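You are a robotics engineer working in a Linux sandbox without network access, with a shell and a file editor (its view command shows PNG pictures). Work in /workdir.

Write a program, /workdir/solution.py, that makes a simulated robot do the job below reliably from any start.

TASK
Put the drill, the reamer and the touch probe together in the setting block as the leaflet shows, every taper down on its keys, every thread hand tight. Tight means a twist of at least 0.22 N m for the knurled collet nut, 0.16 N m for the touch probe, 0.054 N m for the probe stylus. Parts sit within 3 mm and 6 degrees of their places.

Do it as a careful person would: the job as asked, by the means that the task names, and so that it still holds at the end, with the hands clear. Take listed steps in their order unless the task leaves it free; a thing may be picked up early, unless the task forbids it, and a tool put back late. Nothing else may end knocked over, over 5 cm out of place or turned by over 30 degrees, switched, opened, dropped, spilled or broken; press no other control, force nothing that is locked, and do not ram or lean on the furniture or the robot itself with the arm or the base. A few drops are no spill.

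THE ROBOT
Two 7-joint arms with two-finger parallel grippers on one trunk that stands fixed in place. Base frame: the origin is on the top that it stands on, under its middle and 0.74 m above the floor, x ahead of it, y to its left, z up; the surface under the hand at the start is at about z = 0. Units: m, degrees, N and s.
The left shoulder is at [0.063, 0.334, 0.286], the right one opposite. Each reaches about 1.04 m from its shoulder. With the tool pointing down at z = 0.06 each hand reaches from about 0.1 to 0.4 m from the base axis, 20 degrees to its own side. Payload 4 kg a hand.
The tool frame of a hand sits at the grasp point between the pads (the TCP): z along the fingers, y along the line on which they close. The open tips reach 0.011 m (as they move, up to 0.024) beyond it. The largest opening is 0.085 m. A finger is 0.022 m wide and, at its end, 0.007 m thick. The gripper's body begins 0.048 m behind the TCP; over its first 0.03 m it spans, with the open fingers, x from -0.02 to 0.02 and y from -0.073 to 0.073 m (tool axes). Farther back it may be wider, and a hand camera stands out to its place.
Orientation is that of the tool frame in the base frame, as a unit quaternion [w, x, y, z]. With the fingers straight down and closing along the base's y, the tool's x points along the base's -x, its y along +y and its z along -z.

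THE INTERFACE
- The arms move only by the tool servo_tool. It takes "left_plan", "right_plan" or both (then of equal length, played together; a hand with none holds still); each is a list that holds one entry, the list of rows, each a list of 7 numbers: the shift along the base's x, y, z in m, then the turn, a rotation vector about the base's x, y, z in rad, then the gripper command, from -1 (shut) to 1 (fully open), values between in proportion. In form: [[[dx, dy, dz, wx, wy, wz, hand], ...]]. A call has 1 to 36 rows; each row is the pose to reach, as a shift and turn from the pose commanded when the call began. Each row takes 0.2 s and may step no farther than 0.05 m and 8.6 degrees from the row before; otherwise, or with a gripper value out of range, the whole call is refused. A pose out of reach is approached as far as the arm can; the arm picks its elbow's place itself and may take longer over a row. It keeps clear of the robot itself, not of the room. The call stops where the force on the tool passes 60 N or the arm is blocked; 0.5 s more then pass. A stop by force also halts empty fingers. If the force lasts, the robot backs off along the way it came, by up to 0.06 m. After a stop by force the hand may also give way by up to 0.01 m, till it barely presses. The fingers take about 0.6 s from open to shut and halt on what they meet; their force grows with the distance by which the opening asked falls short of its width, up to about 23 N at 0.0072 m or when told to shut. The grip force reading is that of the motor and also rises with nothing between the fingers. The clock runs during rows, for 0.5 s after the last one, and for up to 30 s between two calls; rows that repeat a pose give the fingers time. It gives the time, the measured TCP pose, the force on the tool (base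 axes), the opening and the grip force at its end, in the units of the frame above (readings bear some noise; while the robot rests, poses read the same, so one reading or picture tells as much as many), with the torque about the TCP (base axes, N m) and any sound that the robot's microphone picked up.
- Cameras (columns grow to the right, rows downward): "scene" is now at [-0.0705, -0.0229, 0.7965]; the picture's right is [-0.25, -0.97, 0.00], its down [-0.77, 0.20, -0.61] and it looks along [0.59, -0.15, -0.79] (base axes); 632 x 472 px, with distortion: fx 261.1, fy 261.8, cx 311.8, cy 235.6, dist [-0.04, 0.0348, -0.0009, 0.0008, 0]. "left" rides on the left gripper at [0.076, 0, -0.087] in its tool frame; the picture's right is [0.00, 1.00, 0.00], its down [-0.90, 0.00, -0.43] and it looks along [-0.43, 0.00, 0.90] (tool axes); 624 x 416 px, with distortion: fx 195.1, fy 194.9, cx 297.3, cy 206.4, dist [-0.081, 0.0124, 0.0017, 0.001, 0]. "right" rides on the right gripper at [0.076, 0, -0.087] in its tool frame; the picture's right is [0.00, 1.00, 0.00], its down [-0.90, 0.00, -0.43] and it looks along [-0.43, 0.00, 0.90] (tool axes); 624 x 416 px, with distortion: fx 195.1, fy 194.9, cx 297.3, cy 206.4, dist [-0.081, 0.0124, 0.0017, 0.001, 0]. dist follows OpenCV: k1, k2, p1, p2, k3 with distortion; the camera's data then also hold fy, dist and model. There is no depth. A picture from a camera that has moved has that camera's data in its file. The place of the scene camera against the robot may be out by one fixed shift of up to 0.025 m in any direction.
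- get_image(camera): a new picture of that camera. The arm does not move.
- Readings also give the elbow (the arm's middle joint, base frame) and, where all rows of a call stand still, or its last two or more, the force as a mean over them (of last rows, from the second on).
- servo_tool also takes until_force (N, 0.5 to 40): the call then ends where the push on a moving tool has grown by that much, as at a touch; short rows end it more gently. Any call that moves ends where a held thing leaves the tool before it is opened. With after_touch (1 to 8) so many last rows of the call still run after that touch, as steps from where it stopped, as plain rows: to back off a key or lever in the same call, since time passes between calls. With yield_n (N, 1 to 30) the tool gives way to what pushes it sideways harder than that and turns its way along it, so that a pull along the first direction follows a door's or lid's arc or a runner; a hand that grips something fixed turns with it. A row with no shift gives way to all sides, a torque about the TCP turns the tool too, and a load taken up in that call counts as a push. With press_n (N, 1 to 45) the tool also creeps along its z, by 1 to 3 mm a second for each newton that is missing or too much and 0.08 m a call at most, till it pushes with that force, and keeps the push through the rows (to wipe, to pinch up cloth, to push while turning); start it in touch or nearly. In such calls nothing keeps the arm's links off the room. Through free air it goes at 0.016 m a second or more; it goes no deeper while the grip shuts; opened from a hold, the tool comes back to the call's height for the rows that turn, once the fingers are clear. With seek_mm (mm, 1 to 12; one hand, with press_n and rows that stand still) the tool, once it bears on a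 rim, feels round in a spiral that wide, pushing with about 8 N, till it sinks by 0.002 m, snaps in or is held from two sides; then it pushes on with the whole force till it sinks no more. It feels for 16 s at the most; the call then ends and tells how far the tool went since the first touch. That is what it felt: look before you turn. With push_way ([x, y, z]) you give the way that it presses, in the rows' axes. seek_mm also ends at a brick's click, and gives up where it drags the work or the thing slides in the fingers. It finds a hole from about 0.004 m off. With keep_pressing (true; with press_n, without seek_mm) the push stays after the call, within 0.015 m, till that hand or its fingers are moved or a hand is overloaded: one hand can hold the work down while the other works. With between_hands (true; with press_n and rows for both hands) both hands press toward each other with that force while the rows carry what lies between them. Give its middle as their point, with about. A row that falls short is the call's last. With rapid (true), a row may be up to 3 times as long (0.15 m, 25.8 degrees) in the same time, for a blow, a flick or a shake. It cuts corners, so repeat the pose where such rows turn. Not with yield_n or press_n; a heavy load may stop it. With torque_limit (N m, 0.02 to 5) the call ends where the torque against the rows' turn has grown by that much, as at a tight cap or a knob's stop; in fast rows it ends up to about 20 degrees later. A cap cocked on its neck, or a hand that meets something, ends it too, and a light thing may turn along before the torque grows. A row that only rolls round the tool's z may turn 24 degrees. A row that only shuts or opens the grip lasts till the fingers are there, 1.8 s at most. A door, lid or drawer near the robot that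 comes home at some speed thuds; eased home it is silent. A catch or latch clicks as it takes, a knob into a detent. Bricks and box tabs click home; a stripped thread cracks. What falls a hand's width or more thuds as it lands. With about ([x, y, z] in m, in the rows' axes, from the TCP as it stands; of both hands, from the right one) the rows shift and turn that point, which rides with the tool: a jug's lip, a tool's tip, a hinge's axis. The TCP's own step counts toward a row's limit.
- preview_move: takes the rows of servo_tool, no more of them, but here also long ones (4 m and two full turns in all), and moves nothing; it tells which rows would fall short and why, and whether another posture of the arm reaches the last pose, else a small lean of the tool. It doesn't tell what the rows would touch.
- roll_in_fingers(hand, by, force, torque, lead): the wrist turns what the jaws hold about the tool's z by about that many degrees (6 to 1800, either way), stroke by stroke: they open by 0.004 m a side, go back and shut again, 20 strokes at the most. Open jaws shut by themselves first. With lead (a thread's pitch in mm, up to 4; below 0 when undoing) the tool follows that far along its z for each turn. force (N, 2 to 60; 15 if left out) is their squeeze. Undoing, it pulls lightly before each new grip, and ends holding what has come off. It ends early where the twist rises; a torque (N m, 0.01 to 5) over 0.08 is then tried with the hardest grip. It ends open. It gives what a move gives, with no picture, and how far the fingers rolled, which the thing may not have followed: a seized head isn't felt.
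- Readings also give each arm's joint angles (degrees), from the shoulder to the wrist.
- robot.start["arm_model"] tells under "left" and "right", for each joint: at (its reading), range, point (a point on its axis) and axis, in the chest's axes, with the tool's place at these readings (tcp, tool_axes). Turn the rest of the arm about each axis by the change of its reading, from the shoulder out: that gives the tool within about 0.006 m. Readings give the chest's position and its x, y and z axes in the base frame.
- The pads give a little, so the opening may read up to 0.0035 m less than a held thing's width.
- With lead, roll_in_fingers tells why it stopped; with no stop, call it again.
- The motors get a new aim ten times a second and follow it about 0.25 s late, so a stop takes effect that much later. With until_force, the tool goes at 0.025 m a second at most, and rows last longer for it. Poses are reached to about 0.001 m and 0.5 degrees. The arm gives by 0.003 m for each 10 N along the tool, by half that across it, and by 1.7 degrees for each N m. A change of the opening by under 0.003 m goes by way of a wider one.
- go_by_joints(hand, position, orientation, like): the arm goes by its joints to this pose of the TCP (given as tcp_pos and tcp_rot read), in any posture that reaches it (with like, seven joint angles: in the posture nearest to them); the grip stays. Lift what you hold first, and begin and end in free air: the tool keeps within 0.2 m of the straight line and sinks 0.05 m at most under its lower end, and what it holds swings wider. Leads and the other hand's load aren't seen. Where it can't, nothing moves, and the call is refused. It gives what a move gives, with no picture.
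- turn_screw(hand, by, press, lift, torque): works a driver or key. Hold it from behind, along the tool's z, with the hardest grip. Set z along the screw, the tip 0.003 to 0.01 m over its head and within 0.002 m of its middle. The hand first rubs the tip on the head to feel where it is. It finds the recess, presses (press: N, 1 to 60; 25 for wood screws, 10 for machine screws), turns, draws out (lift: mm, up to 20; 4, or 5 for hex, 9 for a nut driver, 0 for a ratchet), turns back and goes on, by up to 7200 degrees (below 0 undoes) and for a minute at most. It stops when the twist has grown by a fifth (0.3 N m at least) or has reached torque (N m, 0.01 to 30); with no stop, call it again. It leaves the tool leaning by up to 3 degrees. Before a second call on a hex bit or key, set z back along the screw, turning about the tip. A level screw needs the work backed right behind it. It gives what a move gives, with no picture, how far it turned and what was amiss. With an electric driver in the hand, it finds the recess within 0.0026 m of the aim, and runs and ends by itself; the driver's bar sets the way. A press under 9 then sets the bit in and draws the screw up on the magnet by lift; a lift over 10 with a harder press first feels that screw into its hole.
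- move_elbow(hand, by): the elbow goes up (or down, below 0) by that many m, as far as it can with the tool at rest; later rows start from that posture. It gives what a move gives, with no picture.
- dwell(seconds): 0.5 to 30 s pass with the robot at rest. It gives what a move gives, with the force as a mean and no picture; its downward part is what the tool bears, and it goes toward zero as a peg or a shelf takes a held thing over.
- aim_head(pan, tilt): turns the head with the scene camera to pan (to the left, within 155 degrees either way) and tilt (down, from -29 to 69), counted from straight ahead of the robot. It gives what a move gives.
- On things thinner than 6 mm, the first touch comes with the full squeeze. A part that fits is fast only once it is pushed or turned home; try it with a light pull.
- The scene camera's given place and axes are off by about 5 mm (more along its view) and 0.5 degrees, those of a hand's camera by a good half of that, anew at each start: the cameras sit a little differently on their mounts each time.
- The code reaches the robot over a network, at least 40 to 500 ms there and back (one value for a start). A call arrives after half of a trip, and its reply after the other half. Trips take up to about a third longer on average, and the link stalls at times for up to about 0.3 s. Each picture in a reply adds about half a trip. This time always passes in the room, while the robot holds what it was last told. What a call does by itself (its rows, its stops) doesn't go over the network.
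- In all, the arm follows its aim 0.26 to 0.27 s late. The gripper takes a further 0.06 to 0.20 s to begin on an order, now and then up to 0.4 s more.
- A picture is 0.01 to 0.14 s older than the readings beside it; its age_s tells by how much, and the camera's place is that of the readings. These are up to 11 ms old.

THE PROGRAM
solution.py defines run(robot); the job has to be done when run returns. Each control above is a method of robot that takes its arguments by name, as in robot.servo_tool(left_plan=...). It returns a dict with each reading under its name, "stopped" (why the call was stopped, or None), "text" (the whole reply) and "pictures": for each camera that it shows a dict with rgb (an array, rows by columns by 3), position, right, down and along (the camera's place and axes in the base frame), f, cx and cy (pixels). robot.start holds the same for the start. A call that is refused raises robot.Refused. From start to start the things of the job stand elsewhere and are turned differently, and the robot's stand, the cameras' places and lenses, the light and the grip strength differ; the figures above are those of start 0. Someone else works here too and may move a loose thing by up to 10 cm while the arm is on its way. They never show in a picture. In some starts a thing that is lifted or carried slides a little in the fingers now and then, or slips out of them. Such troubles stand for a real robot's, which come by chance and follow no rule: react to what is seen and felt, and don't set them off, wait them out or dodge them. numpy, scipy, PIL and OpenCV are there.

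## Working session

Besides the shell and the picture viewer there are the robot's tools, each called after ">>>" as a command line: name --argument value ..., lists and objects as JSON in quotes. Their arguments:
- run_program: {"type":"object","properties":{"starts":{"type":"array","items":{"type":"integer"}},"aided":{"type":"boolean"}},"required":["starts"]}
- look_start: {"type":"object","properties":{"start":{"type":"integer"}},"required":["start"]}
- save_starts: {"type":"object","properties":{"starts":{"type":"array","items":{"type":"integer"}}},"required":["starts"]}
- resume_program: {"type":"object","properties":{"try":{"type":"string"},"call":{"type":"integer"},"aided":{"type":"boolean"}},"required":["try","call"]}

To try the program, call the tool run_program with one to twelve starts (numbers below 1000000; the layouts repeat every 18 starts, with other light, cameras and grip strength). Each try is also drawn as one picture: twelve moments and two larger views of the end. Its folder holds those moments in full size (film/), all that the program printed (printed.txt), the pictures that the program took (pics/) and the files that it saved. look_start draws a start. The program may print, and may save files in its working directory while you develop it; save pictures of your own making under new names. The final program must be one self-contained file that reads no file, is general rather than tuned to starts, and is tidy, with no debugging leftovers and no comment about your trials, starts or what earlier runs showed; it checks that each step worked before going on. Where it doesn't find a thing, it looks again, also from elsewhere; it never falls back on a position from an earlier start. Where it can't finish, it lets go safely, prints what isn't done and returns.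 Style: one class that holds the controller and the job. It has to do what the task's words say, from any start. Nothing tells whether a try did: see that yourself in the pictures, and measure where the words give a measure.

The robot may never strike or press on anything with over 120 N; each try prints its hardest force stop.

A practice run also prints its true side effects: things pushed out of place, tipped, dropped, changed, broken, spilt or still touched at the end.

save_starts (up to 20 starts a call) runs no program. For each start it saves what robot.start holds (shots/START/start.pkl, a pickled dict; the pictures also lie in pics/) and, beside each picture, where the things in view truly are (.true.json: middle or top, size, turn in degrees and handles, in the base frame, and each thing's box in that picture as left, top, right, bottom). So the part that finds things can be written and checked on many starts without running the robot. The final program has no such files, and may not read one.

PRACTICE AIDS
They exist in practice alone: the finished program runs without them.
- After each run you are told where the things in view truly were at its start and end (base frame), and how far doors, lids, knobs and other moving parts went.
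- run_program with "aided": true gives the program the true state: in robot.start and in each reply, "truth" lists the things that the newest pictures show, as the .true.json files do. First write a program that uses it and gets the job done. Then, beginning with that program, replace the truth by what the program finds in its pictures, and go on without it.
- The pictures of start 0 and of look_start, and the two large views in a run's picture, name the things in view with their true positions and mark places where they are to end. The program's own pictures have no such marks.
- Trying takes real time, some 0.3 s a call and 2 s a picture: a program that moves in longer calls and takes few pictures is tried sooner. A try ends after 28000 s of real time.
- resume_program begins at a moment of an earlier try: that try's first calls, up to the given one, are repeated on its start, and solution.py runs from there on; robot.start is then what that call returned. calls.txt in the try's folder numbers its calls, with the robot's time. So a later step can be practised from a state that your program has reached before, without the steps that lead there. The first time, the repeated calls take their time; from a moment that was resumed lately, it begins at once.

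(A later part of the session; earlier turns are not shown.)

```bash
cd /workdir; ls -la dev; wc -l dev/*.py; cat dev/a_geom.py dev/b_parts.py
```

```text
total 140
drwxr-xr-x 2 agent agent  4096 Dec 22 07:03 .
drwxr-xr-x 8 agent agent  4096 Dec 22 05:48 ..
-rw-r--r-- 1 agent agent  8941 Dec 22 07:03 a_geom.py
-rw-r--r-- 1 agent agent  4009 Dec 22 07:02 b_parts.py
-rw-r--r-- 1 agent agent 14441 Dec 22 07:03 c_motion.py
-rw-r--r-- 1 agent agent 16187 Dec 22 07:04 d_vision.py
-rw-r--r-- 1 agent agent  1721 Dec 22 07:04 dbg.py
-rw-r--r-- 1 agent agent   501 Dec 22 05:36 e1.py
-rw-r--r-- 1 agent agent   974 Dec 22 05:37 e2.py
-rw-r--r-- 1 agent agent  1225 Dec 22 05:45 e3.py
-rw-r--r-- 1 agent agent  2717 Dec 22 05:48 e4.py
-rw-r--r-- 1 agent agent  5082 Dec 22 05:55 e5.py
-rw-r--r-- 1 agent agent   496 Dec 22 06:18 e6.py
-rw-r--r-- 1 agent agent  6660 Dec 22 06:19 e6lib.py
-rw-r--r-- 1 agent agent  1135 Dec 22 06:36 e7.py
-rw-r--r-- 1 agent agent  1397 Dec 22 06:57 e8.py
-rw-r--r-- 1 agent agent 10534 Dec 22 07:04 f_sight.py
-rw-r--r-- 1 agent agent  2032 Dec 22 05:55 fake.py
-rw-r--r-- 1 agent agent   827 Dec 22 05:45 k1.py
-rw-r--r-- 1 agent agent   552 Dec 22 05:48 k2.py
-rw-r--r-- 1 agent agent  1746 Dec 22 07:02 off.py
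-rw-r--r-- 1 agent agent  2605 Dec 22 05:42 vlib.py
-rw-r--r-- 1 agent agent  3087 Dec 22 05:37 xlib.py
  221 dev/a_geom.py
   76 dev/b_parts.py
  274 dev/c_motion.py
  306 dev/d_vision.py
   28 dev/dbg.py
   11 dev/e1.py
   13 dev/e2.py
   21 dev/e3.py
   35 dev/e4.py
   77 dev/e5.py
   11 dev/e6.py
   96 dev/e6lib.py
   16 dev/e7.py
   21 dev/e8.py
  191 dev/f_sight.py
   27 dev/fake.py
   14 dev/k1.py
    9 dev/k2.py
   25 dev/off.py
   45 dev/vlib.py
   58 dev/xlib.py
 1575 total
"""Assembles a drill, a reamer and a touch probe in the setting block."""
from functools import lru_cache, partial
from itertools import product
from types import SimpleNamespace as Thing

import cv2
import numpy as np
from scipy import ndimage
from scipy.optimize import least_squares
from scipy.sparse.csgraph import dijkstra
from scipy.spatial.transform import Rotation

HANDS = ("left", "right")
OTHER = {"left": "right", "right": "left"}
X, Y, UP = np.eye(3)
DOWN = np.diag([-1.0, 1.0, -1.0])
MM = 0.001
FULL_OPENING = 0.085
CAMERA = np.array([0.076, 0.0, -0.087])


def unit(v):
    return v / np.maximum(np.linalg.norm(v, axis=-1, keepdims=True), 1e-12)


def norm(v):
    return np.linalg.norm(v, axis=-1)


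def spin(axis, angle):
    """Rotation matrices about one unit axis, by an angle or an array of angles (rad)."""
    k = np.array([[0, -axis[2], axis[1]], [axis[2], 0, -axis[0]], [-axis[1], axis[0], 0]])
    angle = np.asarray(angle, float)[..., None, None]
    return np.eye(3) + np.sin(angle) * k + (1 - np.cos(angle)) * (k @ k)


def turn(axis, degrees):
    return spin(axis, np.radians(degrees))


def from_rotvec(w):
    return Rotation.from_rotvec(w).as_matrix()


def to_rotvec(rot):
    return Rotation.from_matrix(rot).as_rotvec()


def heading(degrees):
    return turn(UP, degrees) @ X


def bearing(v):
    return np.degrees(np.arctan2(v[1], v[0]))


def angle_between(a, b):
    return np.degrees(np.arccos(np.clip(np.sum(unit(a) * unit(b), -1), -1, 1)))


def wrap(angle):
    return (angle + np.pi) % (2 * np.pi) - np.pi


def across(axis):
    """Two unit vectors square to an axis; the first is level."""
    a = np.cross(UP, axis)
    a = unit(a) if norm(a) > 1e-6 else X
    return a, np.cross(axis, a)


def swing(a, b):
    """The shortest rotation that takes unit vector a to b."""
    w = np.cross(a, b)
    return spin(unit(w) if norm(w) > 1e-9 else across(a)[0], np.arctan2(norm(w), a @ b))


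def at_height(p, z):
    return np.array([p[0], p[1], z])


def tip_reach(opening):
    """How far the finger tips stand beyond the TCP at an opening."""
    lean = (opening / 2 - 0.0049) / 0.0572
    return min(0.024, 0.011 + 0.0572 * (np.sqrt(1 - lean ** 2) - 0.754))


def hand_spheres(opening):
    """Gripper, camera and wrist as spheres (x, y, z, radius) in the tool frame."""
    tip, half = tip_reach(opening), opening / 2
    finger = [(x, half + y, tip, 0) for x in (-0.011, 0.011) for y in (0, 0.007)]
    finger += [(x, half + 0.0035, tip - 0.0035, 0.0035) for x in (-0.008, 0, 0.008)]
    finger += [(x, half + 0.0065, tip - z, 0.0067) for x in (-0.0055, 0.0055) for z in (0.011, 0.019, 0.027, 0.035)]
    finger += [(x, half + y, tip - 0.049, 0.0105) for x in (-0.009, 0.009) for y in (0.011, 0.021)]
    knuckle, root = np.array([half + 0.023, tip - 0.05]), np.array([0.062, tip - 0.098])
    finger += [(x, *(knuckle + s * (root - knuckle)), 0.012) for x in (-0.005, 0.005) for s in (0.3, 0.65, 1.0)]
    body = [(0, y, -0.068, 0.021) for y in (-0.022, 0, 0.022)]
    body += [(0, y, -0.09, 0.023) for y in (-0.025, 0.025)]
    body += [(0, 0, -z, 0.042) for z in (0.125, 0.16, 0.195, 0.23)]
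    body += [(0.081, 0, -0.099, 0.025), (0.05, 0, -0.115, 0.018), (-0.045, 0, -0.098, 0.021)]
    body += [(0.06, y, -0.155, 0.023) for y in (-0.028, 0, 0.028)]
    return np.array(finger + [(x, -y, z, r) for x, y, z, r in finger] + body)


def box(centre, rot, half):
    return ("box", np.asarray(centre, float), rot, np.asarray(half, float))


def rod(a, b, radius):
    a, b = np.asarray(a, float), np.asarray(b, float)
    return ("rod", (a + b) / 2, unit(b - a), np.array([radius, norm(b - a) / 2]))


def solid_distance(solid, points):
    """Signed distance of points from a box or a cylinder."""
    kind, centre, frame, half = solid
    d = points - centre
    if kind == "box":
        out = np.abs(d @ frame) - half
    else:
        h = d @ frame
        out = np.stack([np.sqrt(np.maximum(np.sum(d * d, -1) - h * h, 0)), np.abs(h)], -1) - half
    return norm(np.maximum(out, 0)) + np.minimum(out.max(-1), 0)


def clearance(spheres, solids, limit=0.06):
    """Least gap, up to a limit, between each set of spheres (..., n, 4) and the solids."""
    flat = spheres.reshape(-1, 4)
    gap = np.full(len(flat), limit)
    for solid in solids:
        reach = norm(solid[3]) + limit + flat[:, 3]
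        d = flat[:, :3] - solid[1]
        near = np.flatnonzero(np.einsum("ij,ij->i", d, d) < reach * reach)
        if len(near):
            gap[near] = np.minimum(gap[near], solid_distance(solid, flat[near, :3]) - flat[near, 3])
    return gap.reshape(spheres.shape[:-1]).min(-1)


def placed(spheres, pos, rot):
    """Spheres of the tool frame carried to one or many poses."""
    centres = np.einsum("...ij,nj->...ni", rot, spheres[:, :3]) + np.asarray(pos)[..., None, :]
    return np.concatenate([centres, np.broadcast_to(spheres[:, 3:], centres.shape[:-1] + (1,))], -1)


# ---------------------------------------------------------------- arm kinematics

def forward(arm, q):
    """Joint points, joint axes, TCP and tool axes for joint angles (..., 7) in rad."""
    q = np.asarray(q, float) - arm.at
    rot, shift = np.broadcast_to(np.eye(3), q.shape[:-1] + (3, 3)), np.zeros(q.shape[:-1] + (3,))
    points, axes = [], []
    for i in range(7):
        points.append(rot @ arm.points[i] + shift)
        axes.append(rot @ arm.axes[i])
        rot = rot @ spin(arm.axes[i], q[..., i])
        shift = points[-1] - rot @ arm.points[i]
    return np.stack(points, -2), np.stack(axes, -2), rot @ arm.tcp + shift, rot @ arm.tool


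def make_arm(model, chest):
    arm = Thing(at=np.radians(model["at"]), limits=np.radians(model["range"]), points=model["point"] + chest,
                axes=unit(np.array(model["axis"])), tcp=model["tcp"] + chest,
                tool=Rotation.from_matrix(np.transpose(model["tool_axes"])).as_matrix())
    arm.points, arm.axes, arm.tcp, arm.tool = forward(arm, np.zeros(7))
    arm.at = np.zeros(7)
    arm.limits[2], arm.limits[5, 0] = np.radians([-125, 125]), np.radians(5)
    arm.signs = np.sign(arm.axes.sum(1))
    arm.shoulder = at_height(arm.points[0], arm.points[1, 2])
    arm.upper, arm.fore, arm.hand = np.diff([*arm.points[[1, 3, 5], 2], arm.tcp[2]])
    return arm


def refine(arm, q, pos, rot, steps=4):
    """Newton steps from joint angles q toward a tool pose; returns the angles and what is missing."""
    for step in range(steps + 1):
        points, axes, tcp, tool = forward(arm, q)
        twist = np.cross(np.swapaxes(tool, -1, -2), np.swapaxes(rot, -1, -2)).sum(-2) / 2
        error = np.concatenate([pos - tcp, 0.2 * twist], -1)
        if step < steps:
            jac = np.concatenate([np.cross(axes, tcp[..., None, :] - points), 0.2 * axes], -1)
            square = np.swapaxes(jac, -1, -2) @ jac + 1e-5 * np.eye(6)
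            q = q + np.clip((jac @ np.linalg.solve(square, error[..., None]))[..., 0], -0.4, 0.4)
    return q, norm(error)


def postures(arm, pos, rot, swivels):
    """Rough joint angles (poses, postures, 7) for tool poses, with the elbow swivelled by each of some angles."""
    def euler(r, sign):
        return np.stack([np.arctan2(sign * r[..., 1, 2], sign * r[..., 0, 2]),
                         sign * np.arccos(np.clip(r[..., 2, 2], -1, 1)),
                         np.arctan2(sign * r[..., 2, 1], -sign * r[..., 2, 0])], -1)

    line = pos - arm.hand * rot[:, :, 2] - arm.shoulder
    span, line = norm(line), unit(line)
    bend = np.arccos(np.clip((span ** 2 - arm.upper ** 2 - arm.fore ** 2) / (2 * arm.upper * arm.fore), -1, 1))
    rise = np.arctan2(arm.fore * np.sin(bend), arm.upper + arm.fore * np.cos(bend))[:, None, None]
    side = unit(np.cross(UP, line))[:, None]
    top = np.cross(line[:, None], side)
    swivels = np.radians(swivels)[None, :, None]
    out = np.cos(swivels) * top + np.sin(swivels) * side
    upper = np.cos(rise) * line[:, None] + np.sin(rise) * out
    hinge = np.cross(out, line[:, None])
    frame = np.stack([np.cross(hinge, upper), hinge, upper], -1)
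    wrist = np.swapaxes(frame @ spin(Y, bend)[:, None], -1, -2) @ (rot @ arm.tool.T)[:, None]
    bends = np.broadcast_to(bend[:, None, None], frame.shape[:2] + (1,))
    return np.concatenate([np.concatenate([euler(frame, s), bends, euler(wrist, arm.signs[5])], -1)
                           for s in (1, -1)], 1) * arm.signs


def limit_room(arm, q):
    return np.minimum(q - arm.limits[:, 0], arm.limits[:, 1] - q)


def link_spheres(points):
    """Upper arm, forearm and wrist as spheres, from the joint points."""
    rows = []
    for a, b, radius, count in ((1, 3, 0.056, 8), (3, 5, 0.05, 7), (5, 6, 0.046, 3)):
        for s in np.linspace(0, 1, count) if a < 5 else (0.25, 0.5):
            centre = points[..., a, :] * (1 - s) + points[..., b, :] * s
            rows.append(np.concatenate([centre, np.full(centre.shape[:-1] + (1,), radius)], -1))
    return np.stack(rows, -2)


# ---------------------------------------------------------------- the things of the job

BLACK, WHITE, RED, ORANGE, GOLD, TEAL, STEEL = range(7)

# Round things: (height, radius, colour up to the next point) in mm, along the axis as they stand in the end.
TAPER = [(-64, 0, STEEL), (-64, 3.5, STEEL), (-62, 5.3, STEEL), (-58, 5.3, STEEL), (-56, 3.5, STEEL), (-51, 3.5, STEEL),
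         (-51, 6.5, STEEL), (-47, 6.5, STEEL), (-47, 8.8, STEEL)]
FLANGE = [(0, 15.8), (0, 23), (10.5, 23), (12.5, 19.5), (14.5, 19.5), (16.5, 23), (21, 23)]
PROFILES = {
    "chuck": TAPER + [(h, r, BLACK) for h, r in FLANGE]
             + [(21, 16, BLACK), (31, 16, STEEL), (54, 15.8, STEEL), (54, 12.5, STEEL), (29, 9.5, STEEL), (29, 0, STEEL)],
    "shank": TAPER + [(h, r, STEEL) for h, r in FLANGE]
             + [(21, 17, STEEL), (30, 17, STEEL), (30, 6, STEEL), (43, 6, STEEL), (43, 0, STEEL)],
    "collet": [(0, 5.3, STEEL), (0, 9.6, STEEL), (26, 12.5, STEEL), (31, 12.5, STEEL), (34, 11.6, STEEL), (34, 5.6, BLACK)],
    "nut": [(0, 16.5, BLACK), (0, 21.5, BLACK), (22, 21.5, BLACK), (22, 20.5, BLACK), (27, 20.5, BLACK), (27, 9, BLACK),
            (23, 9, BLACK), (23, 16.5, BLACK)],
    "probe": [(14, 0, BLACK), (14, 6, BLACK), (0, 6, BLACK), (0, 22, BLACK), (14, 22, RED), (26, 22, WHITE), (28, 22, WHITE),
              (34, 15.5, WHITE), (34, 7.8, STEEL), (42, 7.8, STEEL), (42, 2.4, BLACK), (35, 2.4, BLACK), (35, 0, BLACK)],
    "drill": [(0, 0, GOLD), (0, 5, GOLD), (86, 5, GOLD), (89, 0, GOLD)],
    "reamer": [(0, 0, STEEL), (0, 5, STEEL), (44, 5, STEEL), (46, 4.6, STEEL), (76, 4.6, STEEL), (76, 0, STEEL)],
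    "stylus": [(0, 0, STEEL), (0, 2, STEEL), (6, 2, STEEL), (6, 6.3, STEEL), (20, 6.3, STEEL), (20, 1.7, STEEL),
               (48.5, 1.7, RED), (50, 3.1, RED), (52.7, 3.1, RED), (54.5, 1, RED), (54.5, 0, RED)],
    "socket": [(12, 0, STEEL), (12, 26.5, STEEL), (77, 26.5, STEEL), (77, 16.2, STEEL), (30, 9.5, STEEL), (30, 0, STEEL)],
    "cup": [(8, 0, RED), (8, 27, RED), (74, 27, RED), (74, 16, RED), (28, 10, RED), (28, 0, RED)],
}

# The same as cylinders (from, to, radius), for keeping clear of them.
HULLS = {
    "chuck": [(-64, -47, 6.5), (-47, -23, 12.3), (-23, 0, 16), (0, 21, 23), (21, 54, 16)],
    "shank": [(-64, -47, 6.5), (-47, -23, 12.3), (-23, 0, 16), (0, 21, 23), (21, 30, 17), (30, 43, 6)],
    "collet": [(0, 34, 12.5)],
    "nut": [(0, 27, 21.5)],
    "probe": [(0, 31, 22), (31, 42, 8)],
    "drill": [(0, 89, 5)],
    "reamer": [(0, 76, 5)],
    "stylus": [(0, 6, 2), (6, 20, 6.5), (20, 54.5, 3)],
}
HULLS = {kind: np.array(rods) * MM for kind, rods in HULLS.items()}

WALL = 0.39
SOCKETS = np.array([-0.1, 0, 0.1])
CUPS = np.array([-0.075, 0, 0.075])
LEAFLET = turn(X, -28.9)


def part_solids(part):
    return [rod(part.pos + a * part.axis, part.pos + b * part.axis, r) for a, b, r in HULLS[part.kind]]


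def part_spheres(kind, pos, axis):
    rows = []
    for a, b, r in HULLS[kind]:
        inset = min(0.7 * r, (b - a) / 2)
        for h in np.linspace(a + inset, b - inset, int((b - a - 2 * inset) / max(r, 0.008)) + 2):
            rows.append((*(pos + h * axis), r))
    return np.array(rows)


def fixture_solids(name, pos, rot):
    """The block, carrier, board or leaflet at a place: its flat foot first, then what stands on it."""
    def slab(centre, half, frame=np.eye(3)):
        return box(pos + rot @ centre, rot @ frame, half)

    def post(x, y, top, radius):
        return rod(pos + rot @ (x, y, 0), pos + rot @ (x, y, top), radius)

    if name == "block":
        return [slab((0, 0, 0.007), (0.15, 0.04, 0.007))] + [post(x, 0, 0.084, 0.0265) for x in SOCKETS]
    if name == "carrier":
        return [slab((0, 0, 0.004), (0.05, 0.115, 0.004))] + [post(0, y, 0.074, 0.0275) for y in CUPS]
    if name == "board":
        return [slab((0, 0, 0.011), (0.05, 0.09, 0.011))]
    return [slab((0, 0, 0.002), (0.212, 0.098, 0.002)), slab((0, -0.023, 0.1325), (0.215, 0.007, 0.155), LEAFLET),
            slab((0, 0.04, 0.1), (0.015, 0.055, 0.1))]
```

```bash
cd /workdir/dev; cat d_vision.py
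```

```text
# ---------------------------------------------------------------- pictures

BLURS = (0.0, 1.3, 2.8)


def ramp(value, low, high):
    return np.clip((value - low) / (high - low), 0, 1)


def make_view(picture):
    """An undistorted picture with its maps of edge directions, at three blurs."""
    height, width = picture["rgb"].shape[:2]
    lens = np.array([[picture["f"], 0, picture["cx"]], [0, picture.get("fy", picture["f"]), picture["cy"]], [0, 0, 1]])
    source = cv2.initUndistortRectifyMap(lens, np.array(picture.get("dist", np.zeros(5)), float), None, lens,
                                         (width, height), cv2.CV_32FC1)
    rgb = cv2.remap(np.float32(picture["rgb"]), *source, cv2.INTER_CUBIC, borderMode=cv2.BORDER_REPLICATE).clip(0, 255)
    soft = cv2.GaussianBlur(rgb, (0, 0), 0.6)
    gx, gy = cv2.Scharr(soft, cv2.CV_32F, 1, 0), cv2.Scharr(soft, cv2.CV_32F, 0, 1)
    xx, yy, xy = (gx * gx).sum(-1), (gy * gy).sum(-1), (gx * gy).sum(-1)
    floor = 12 * np.percentile(xx + yy, 40) + 3 * (0.6 * np.median(rgb[:height // 2])) ** 2
    scale = cv2.dilate(xx + yy, np.ones((5, 5))) + np.float32(floor)
    edges = np.dstack([(xx - yy) / scale, 2 * xy / scale])
    view = Thing(rgb=rgb, lens=lens, size=(width, height), hidden=np.zeros((height, width), np.uint8),
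                 told=(np.array(picture["position"], float),
                       Rotation.from_matrix([picture["right"], picture["down"], picture["along"]]).as_matrix()),
                 edges=[cv2.GaussianBlur(edges, (0, 0), s) * np.float32(np.hypot(1, s)) if s else edges for s in BLURS],
                 busy=cv2.GaussianBlur((xx + yy) / scale, (0, 0), 2))
    mount(view, np.zeros(6))
    return view


def mount(view, error):
    """Sets the camera's place from the told one and the shift and turn of its mount."""
    eye, axes = view.told
    view.eye, view.axes = eye + error[:3] @ axes, from_rotvec(error[3:]) @ axes
    view.matrix = view.lens @ view.axes


def project(view, points):
    """Pixels and depths of points."""
    p = (points - view.eye) @ view.matrix.T
    return p[..., :2] / np.maximum(p[..., 2:], 1e-3), p[..., 2]


def sample(image, u, v):
    u, v = np.atleast_2d(np.float32(u), np.float32(v))
    return cv2.remap(image, u, v, cv2.INTER_LINEAR)


def cover(view, solids, grow=2):
    """A mask of the pixels that solids take up."""
    mask = np.zeros(view.size[::-1], np.uint8)
    ring = np.linspace(0, 2 * np.pi, 16, endpoint=False)[:, None]
    for kind, centre, frame, half in solids:
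        steps = np.linspace(-1, 1, 2 if norm(half) < 0.03 else 9)
        if kind == "box":
            points = centre + (np.stack(np.meshgrid(steps, steps, steps), -1).reshape(-1, 3) * half) @ frame.T
        else:
            a, b = across(frame)
            points = centre + half[0] * (np.cos(ring) * a + np.sin(ring) * b) + steps[:, None, None] * half[1] * frame
        pixels, depth = project(view, points.reshape(-1, 3))
        if np.sum(depth > 0.012) > 2:
            cv2.fillConvexPoly(mask, cv2.convexHull(np.int32(pixels[depth > 0.012].round().clip(-9999, 9999))), 1)
    return cv2.dilate(mask, np.ones((2 * grow + 1, 2 * grow + 1))) if grow else mask


def gripper_solids(pos, rot, opening):
    """The fingers and the palm, as far as the hand's own camera sees them."""
    tip, half = tip_reach(opening), opening / 2
    solids = [box(pos + rot @ (0, 0, -0.087), rot, (0.021, 0.045, 0.036))]
    for side in (-1, 1):
        knuckle = np.array([0, side * (half + 0.012), tip - 0.047])
        solids.append(box(pos + rot @ (0, side * (half + 0.006), tip - 0.02), rot, (0.0125, 0.0075, 0.0215)))
        for root, thick in (((0, side * 0.012, -0.085), 0.02), ((0, side * 0.05, -0.1), 0.017)):
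            a, b = knuckle + (0, side * (0.02 - thick) * 4, 0), np.array(root)
            solids.append(box(pos + rot @ (a + b) / 2, rot @ swing(UP, unit(a - b)), (thick, 0.008, norm(a - b) / 2 + 0.008)))
    return solids


def paint(view, middle, solids):
    """Maps of the colours of the job, judged against the bare table round a spot."""
    grid = np.stack(np.meshgrid(np.linspace(-0.3, 0.3, 61), np.linspace(-0.3, 0.3, 61), [0]), -1).reshape(-1, 3) + middle
    pixels, depth = project(view, grid)
    bare = (sample(np.float32((1 - view.hidden) * (1 - cover(view, solids))), *pixels.T)[0] > 0.99) & (depth > 0.03)
    tones = sample(view.rgb, *pixels.T)[0][bare] if bare.sum() > 30 else view.rgb[view.hidden == 0]
    grey = np.ptp(tones, axis=-1) < 0.25 * tones.max(-1)
    view.table = np.median(tones[grey] if grey.any() else tones, 0)
    red, green, blue = np.log((cv2.GaussianBlur(view.rgb, (0, 0), 0.5) + 8) / (view.table + 8)).transpose(2, 0, 1)
    level, warm, yellow = (red + green + blue) / 3, red - green, green - blue
    plain = ramp(np.hypot(warm, yellow), 0.35, 0.2)
    black = ramp(level, -0.4, -0.7) * ramp(np.hypot(warm, yellow), 0.45, 0.25)
    view.colours = np.float32(np.vstack([
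        black, ramp(level, 0.0, 0.12) * plain, ramp(warm, 0.25, 0.5) * ramp(yellow, 0.35, 0.2),
        ramp(warm, 0.15, 0.4) * ramp(yellow, 0.15, 0.35), ramp(yellow, 0.25, 0.55) * ramp(warm, 0.5, 0.35),
        ramp(warm, -0.1, -0.25), (1 - black) * plain]))


def unmask(views, solids, grow=1):
    """Opens the views for matching wherever neither the robot nor these solids are seen."""
    for view in views:
        view.open = np.float32((1 - view.hidden) * (1 - cover(view, solids, grow)))
        view.open[:2], view.open[-2:], view.open[:, :2], view.open[:, -2:] = 0, 0, 0, 0
        view.maps = [np.dstack([edges * view.open[..., None], view.open]) for edges in view.edges]


# ---------------------------------------------------------------- patterns: edge points and colour spots of a thing

@lru_cache(None)
def section(kind):
    """The profile of a round thing in m, and a raster of its inside."""
    profile = np.array(PROFILES[kind], float)
    raster = np.zeros((700, 140), np.uint8)
    cv2.fillPoly(raster, [np.int32(np.round((profile[:, 1::-1] + (0, 70)) * 4))], 1)
    return profile[:, 0] * MM, profile[:, 1] * MM, profile[:, 2].astype(int), cv2.erode(raster, np.ones((3, 3)))


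def middle_of(kind):
    h = section(kind)[0]
    return (h.min() + h.max()) / 2


@lru_cache(None)
def round_pattern(kind, angle, distance, count):
    """What a round thing on the z axis shows to an eye in the xz plane, at an angle from the axis."""
    h, r, colour, raster = section(kind)
    eye = distance * np.array([np.sin(np.radians(angle)), 0, np.cos(np.radians(angle))]) + middle_of(kind) * UP
    dh, dr = np.roll(h, -1) - h, np.roll(r, -1) - r
    length = np.hypot(dh, dr)
    phi = np.linspace(-np.pi, np.pi, 72, endpoint=False)
    out, round_about = np.stack([np.cos(phi), np.sin(phi), 0 * phi], -1), np.stack([-np.sin(phi), np.cos(phi), 0 * phi], -1)
    edges, spots = [], []
    for i in range(len(h)):
        rim = r[i] * out + h[i] * UP
        normals = [(dh[k] * out - dr[k] * UP) / length[k] for k in (i - 1, i)]
        facing = [np.sum(n * (eye - rim), -1) > 0 for n in normals]
        crease = 1.0 if colour[i - 1] != colour[i] else 0.5 * ramp(angle_between(*[n[0] for n in normals]), 20, 60)
        weight = np.where(facing[0] != facing[1], 1.0, crease * facing[0])
        edges.append(np.c_[rim, round_about, weight * r[i] * phi[37]])
        shares = (np.arange(int(length[i] / 0.002) + 1) + 0.5) / (int(length[i] / 0.002) + 1)
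        for s in shares:
            hs, rs, piece = h[i] + s * dh[i], r[i] + s * dr[i], length[i] / len(shares)
            ring = rs * out + hs * UP
            slant = np.sum(normals[1] * unit(eye - ring), -1)
            spots.append(np.c_[ring, np.full(72, colour[i]), rs * piece * np.maximum(slant - 0.15, 0)])
            graze = (rs + dr[i] / dh[i] * (eye[2] - hs)) / max(eye[0], 1e-6) if dh[i] > 0 and rs > 0 else 2
            for side in (-1, 1) if abs(graze) < 1 else ():
                radial = np.array([graze, side * np.sqrt(1 - graze ** 2), 0])
                edges.append([[*(rs * radial + hs * UP), *((dr[i] * radial + dh[i] * UP) / length[i]), piece]])

    def thinned(rows, number):
        rows = rows[rows[:, -1] > 0]
        ray = rows[:, None, :3] + unit(eye - rows[:, None, :3]) * np.linspace(0.04, 1, 50)[:, None] ** 2 * 0.11
        inside = sample(raster, np.hypot(ray[..., 0], ray[..., 1]) * 4000, ray[..., 2] * 4000 + 280)
        rows = rows[~inside.any(-1)]
        total = np.cumsum(rows[:, -1])
        return rows[np.searchsorted(total, (np.arange(number) + 0.5) / number * total[-1])]

    edges = np.concatenate(edges)
    edges[:, 6] *= norm(np.cross(edges[:, 3:6], unit(eye - edges[:, :3])))
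    edges, spots = thinned(edges, count), thinned(np.concatenate(spots), count // 2 + 1)
    steel = spots[:, 3] == STEEL
    return Thing(points=edges[:, :3], tangents=edges[:, 3:6], spots=spots[:, :3], colours=spots[:, 3],
                 gains=np.where(steel, 1.0, 2.0), bases=np.full(len(spots), -1.0))


def flat_pattern(lines, patches):
    """A pattern from straight edges (from, to, count) and patches (centre, half sizes, counts, colour, sign)."""
    points = np.concatenate([np.linspace(a, b, n + 2)[1:-1] for a, b, n in lines])
    tangents = np.concatenate([np.tile(unit(np.subtract(b, a)), (n, 1)) for a, b, n in lines])
    rows = []
    for centre, half, counts, colour, sign in patches:
        steps = [(np.arange(n) + 0.5) / n * 2 - 1 for n in counts]
        rows += [(*(centre + np.multiply(half, s)), colour, sign) for s in product(*steps)]
    rows = np.array(rows)
    return Thing(points=points, tangents=tangents, spots=rows[:, :3], colours=rows[:, 3], gains=2 * rows[:, 4],
                 bases=-rows[:, 4])


def rectangle(x, y, z, counts):
    corners = [(-x, -y, z), (x, -y, z), (x, y, z), (-x, y, z)]
    return [(corners[i], corners[(i + 1) % 4], counts[i % 2]) for i in range(4)]


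def surround(x, y, counts, colour):
    return ([((0, s * y, 0), (x, 0, 0), (counts[0], 1, 1), colour, -1) for s in (-1, 1)]
            + [((s * x, 0, 0), (0, y, 0), (1, counts[1], 1), colour, -1) for s in (-1, 1)])


def on_leaflet(x, s):
    return np.array([x, -0.023, 0.1325]) + s * LEAFLET[:, 2]


PATTERNS = {
    "block": flat_pattern(
        rectangle(0.15, 0.04, 0.012, (14, 4)),
        [((0, 0, 0.012), (0.15, 0.048, 0), (14, 3, 1), TEAL, 1)]
        + [((x + s * 0.022, 0, 0.084), (0, 0.006, 0), (1, 3, 1), ORANGE, 1) for x in SOCKETS for s in (-1, 1)]
        + surround(0.165, 0.055, (10, 3), TEAL)),
    "carrier": flat_pattern(
        rectangle(0.05, 0.115, 0.008, (6, 12)),
        [((0.021 * np.cos(a), y + 0.021 * np.sin(a), 0.074), (0, 0, 0), (1, 1, 1), RED, 1) for y in CUPS for a in np.arange(12) * 0.524]
        + [((0, 0, 0.008), (0.08, 0.115, 0), (2, 8, 1), BLACK, 1)] + surround(0.062, 0.128, (3, 6), BLACK)),
    "board": flat_pattern(
        rectangle(0.05, 0.09, 0.022, (8, 16)),
        [((0, 0, 0.022), (0.052, 0.094, 0), (4, 8, 1), WHITE, 1)] + surround(0.068, 0.108, (6, 10), WHITE)),
    "leaflet": flat_pattern(
        [(on_leaflet(*a), on_leaflet(*b), 16) for a, b in (((-0.21, -0.151), (0.21, -0.151)), ((0.21, -0.151), (0.21, 0.151)),
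                                                        ((0.21, 0.151), (-0.21, 0.151)), ((-0.21, 0.151), (-0.21, -0.151)))],
        [(on_leaflet(0, s), (0.21, 0, 0), (10, 1, 1), WHITE, 1) for s in np.linspace(-0.135, 0.135, 7)]
        + [(on_leaflet(x, s), (0, 0, 0), (1, 1, 1), WHITE, -1) for x in (-0.235, 0.235) for s in np.linspace(-0.13, 0.13, 7)]
        + [((0, -0.115, 0), (0.21, 0, 0), (12, 1, 1), WHITE, -1)]),
}


def match(view, pattern, pos, frames, level):
    """For many poses: the sums of edge agreement and of colour agreement, each with the share of it that is in view."""
    turned = np.float32(view.matrix @ frames).transpose(1, 0, 2)
    origin = np.float32((pos - view.eye) @ view.matrix.T).T[..., None]
    u, v, w = turned @ np.float32(np.concatenate([pattern.points, pattern.spots]).T) + origin
    w = np.maximum(w, np.float32(0.005))
    u, v, n = u / w, v / w, len(pattern.points)
    found = sample(view.maps[level], u, v)
    du, dv, dw = turned @ np.float32(pattern.tangents.T)
    du, dv = du - u[:, :n] * dw, dv - v[:, :n] * dw
    edge = (found[:, :n, 0] * (dv * dv - du * du) - found[:, :n, 1] * 2 * du * dv) / (du * du + dv * dv + 1e-6)
    seen = found[:, n:, 2]
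    colour = sample(view.colours, u[:, n:], v[:, n:] + pattern.colours * view.size[1]) * pattern.gains + pattern.bases
    return np.stack([edge.mean(-1), found[:, :n, 2].mean(-1), (colour * seen).mean(-1), seen.mean(-1)], -1)


def match_round(view, kind, pos, axis, level, count, about=None):
    """The same for poses of a round thing; with about, one pose's pattern serves for all."""
    sight = view.eye - pos - middle_of(kind) * axis
    side = unit(np.cross(axis, sight) + 1e-9)
    frames = np.stack([np.cross(side, axis), side, axis], -1)
    if about is None:
        keys = np.c_[np.round(angle_between(axis, sight) / 12) * 12, np.full(len(pos), 0.4)]
    else:
        sight = view.eye - about[0] - middle_of(kind) * about[1]
        keys = np.tile((np.round(angle_between(about[1], sight) / 3) * 3, 1.25 ** np.round(np.log(norm(sight)) / 0.223)), (len(pos), 1))
    sums = np.zeros((len(pos), 4))
    for angle in np.unique(keys[:, 0]):
        rows = np.flatnonzero(keys[:, 0] == angle)
        for some in np.array_split(rows, len(rows) // 4000 + 1):
            sums[some] = match(view, round_pattern(kind, angle, keys[0, 1], count), pos[some], frames[some], level)
    return sums


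def climb(score, start, spread, levels, tries=90):
    """Searches round a start for the values with the best score, in ever smaller steps."""
    random = np.random.default_rng(1)
    mean, root = np.array(start, float), np.diag(np.array(spread, float))
    for level in levels:
        steps = random.normal(size=(tries // 2, len(mean))) @ root.T
        steps = np.concatenate([steps, -steps])
        best = steps[np.argsort(-score(mean + steps, level))[:tries // 7]]
        mean = mean + best.mean(0)
        root = np.linalg.cholesky(0.5 * best.T @ best / len(best) + 0.5 * np.cov(best.T) + 0.04 * root @ root.T)
    return mean


def peaks(values, scores, apart, most):
    """The best rows of values that differ from each other by more than apart in some column."""
    order, kept = np.argsort(-scores)[:3000], []
    while len(order) and len(kept) < most:
        kept.append(values[order[0]])
        order = order[(np.abs(values[order] - kept[-1]) > apart).any(-1)]
    return kept


def ground_grid(middle, rot, half_x, half_y, step):
    x, y = np.meshgrid(np.arange(-half_x, half_x + step / 2, step), np.arange(-half_y, half_y + step / 2, step))
    return middle + x[..., None] * rot[:, 0] + y[..., None] * rot[:, 1]


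def seen_at(view, image, points):
    """The values of one of a view's maps at points of the room."""
    pixels, depth = project(view, points)
    return (sample(image, pixels[..., 0], pixels[..., 1]) * (depth > 0.02)).reshape(points.shape[:-1])


def colour_map(view, colour):
    return view.colours[colour * view.size[1]:(colour + 1) * view.size[1]] * view.open


def fixture_score(name, views, values, level):
    """How well a fixture fits the views at each (x, y, turn)."""
    sums = 0
    for view in views:
        sums = sums + np.concatenate([match(view, PATTERNS[name], some * (1, 1, 0), spin(UP, some[:, 2]), level)
                                      for some in np.array_split(values, len(values) // 3000 + 1)])
    return sums[:, 0] / (sums[:, 1] + 0.2) + sums[:, 2] / (sums[:, 3] + 0.2)


def find_fixture(name, views, places, turns):
    """The best (x, y, turn) of a fixture among places and turns, and its score."""
    values = np.array([(x, y, a) for x, y, _ in places for a in turns])
    if not len(values):
        return None, 0
    scores = fixture_score(name, views, values, 2)
    fits = np.array([climb(partial(fixture_score, name, views), start, (0.008, 0.008, 0.05), (2, 2, 2, 1, 1, 1, 0, 0))
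                     for start in peaks(values, scores, (0.03, 0.03, 0.3), 4)])
    scores = fixture_score(name, views, fits, 1)
    return fits[np.argmax(scores)], scores.max()
```

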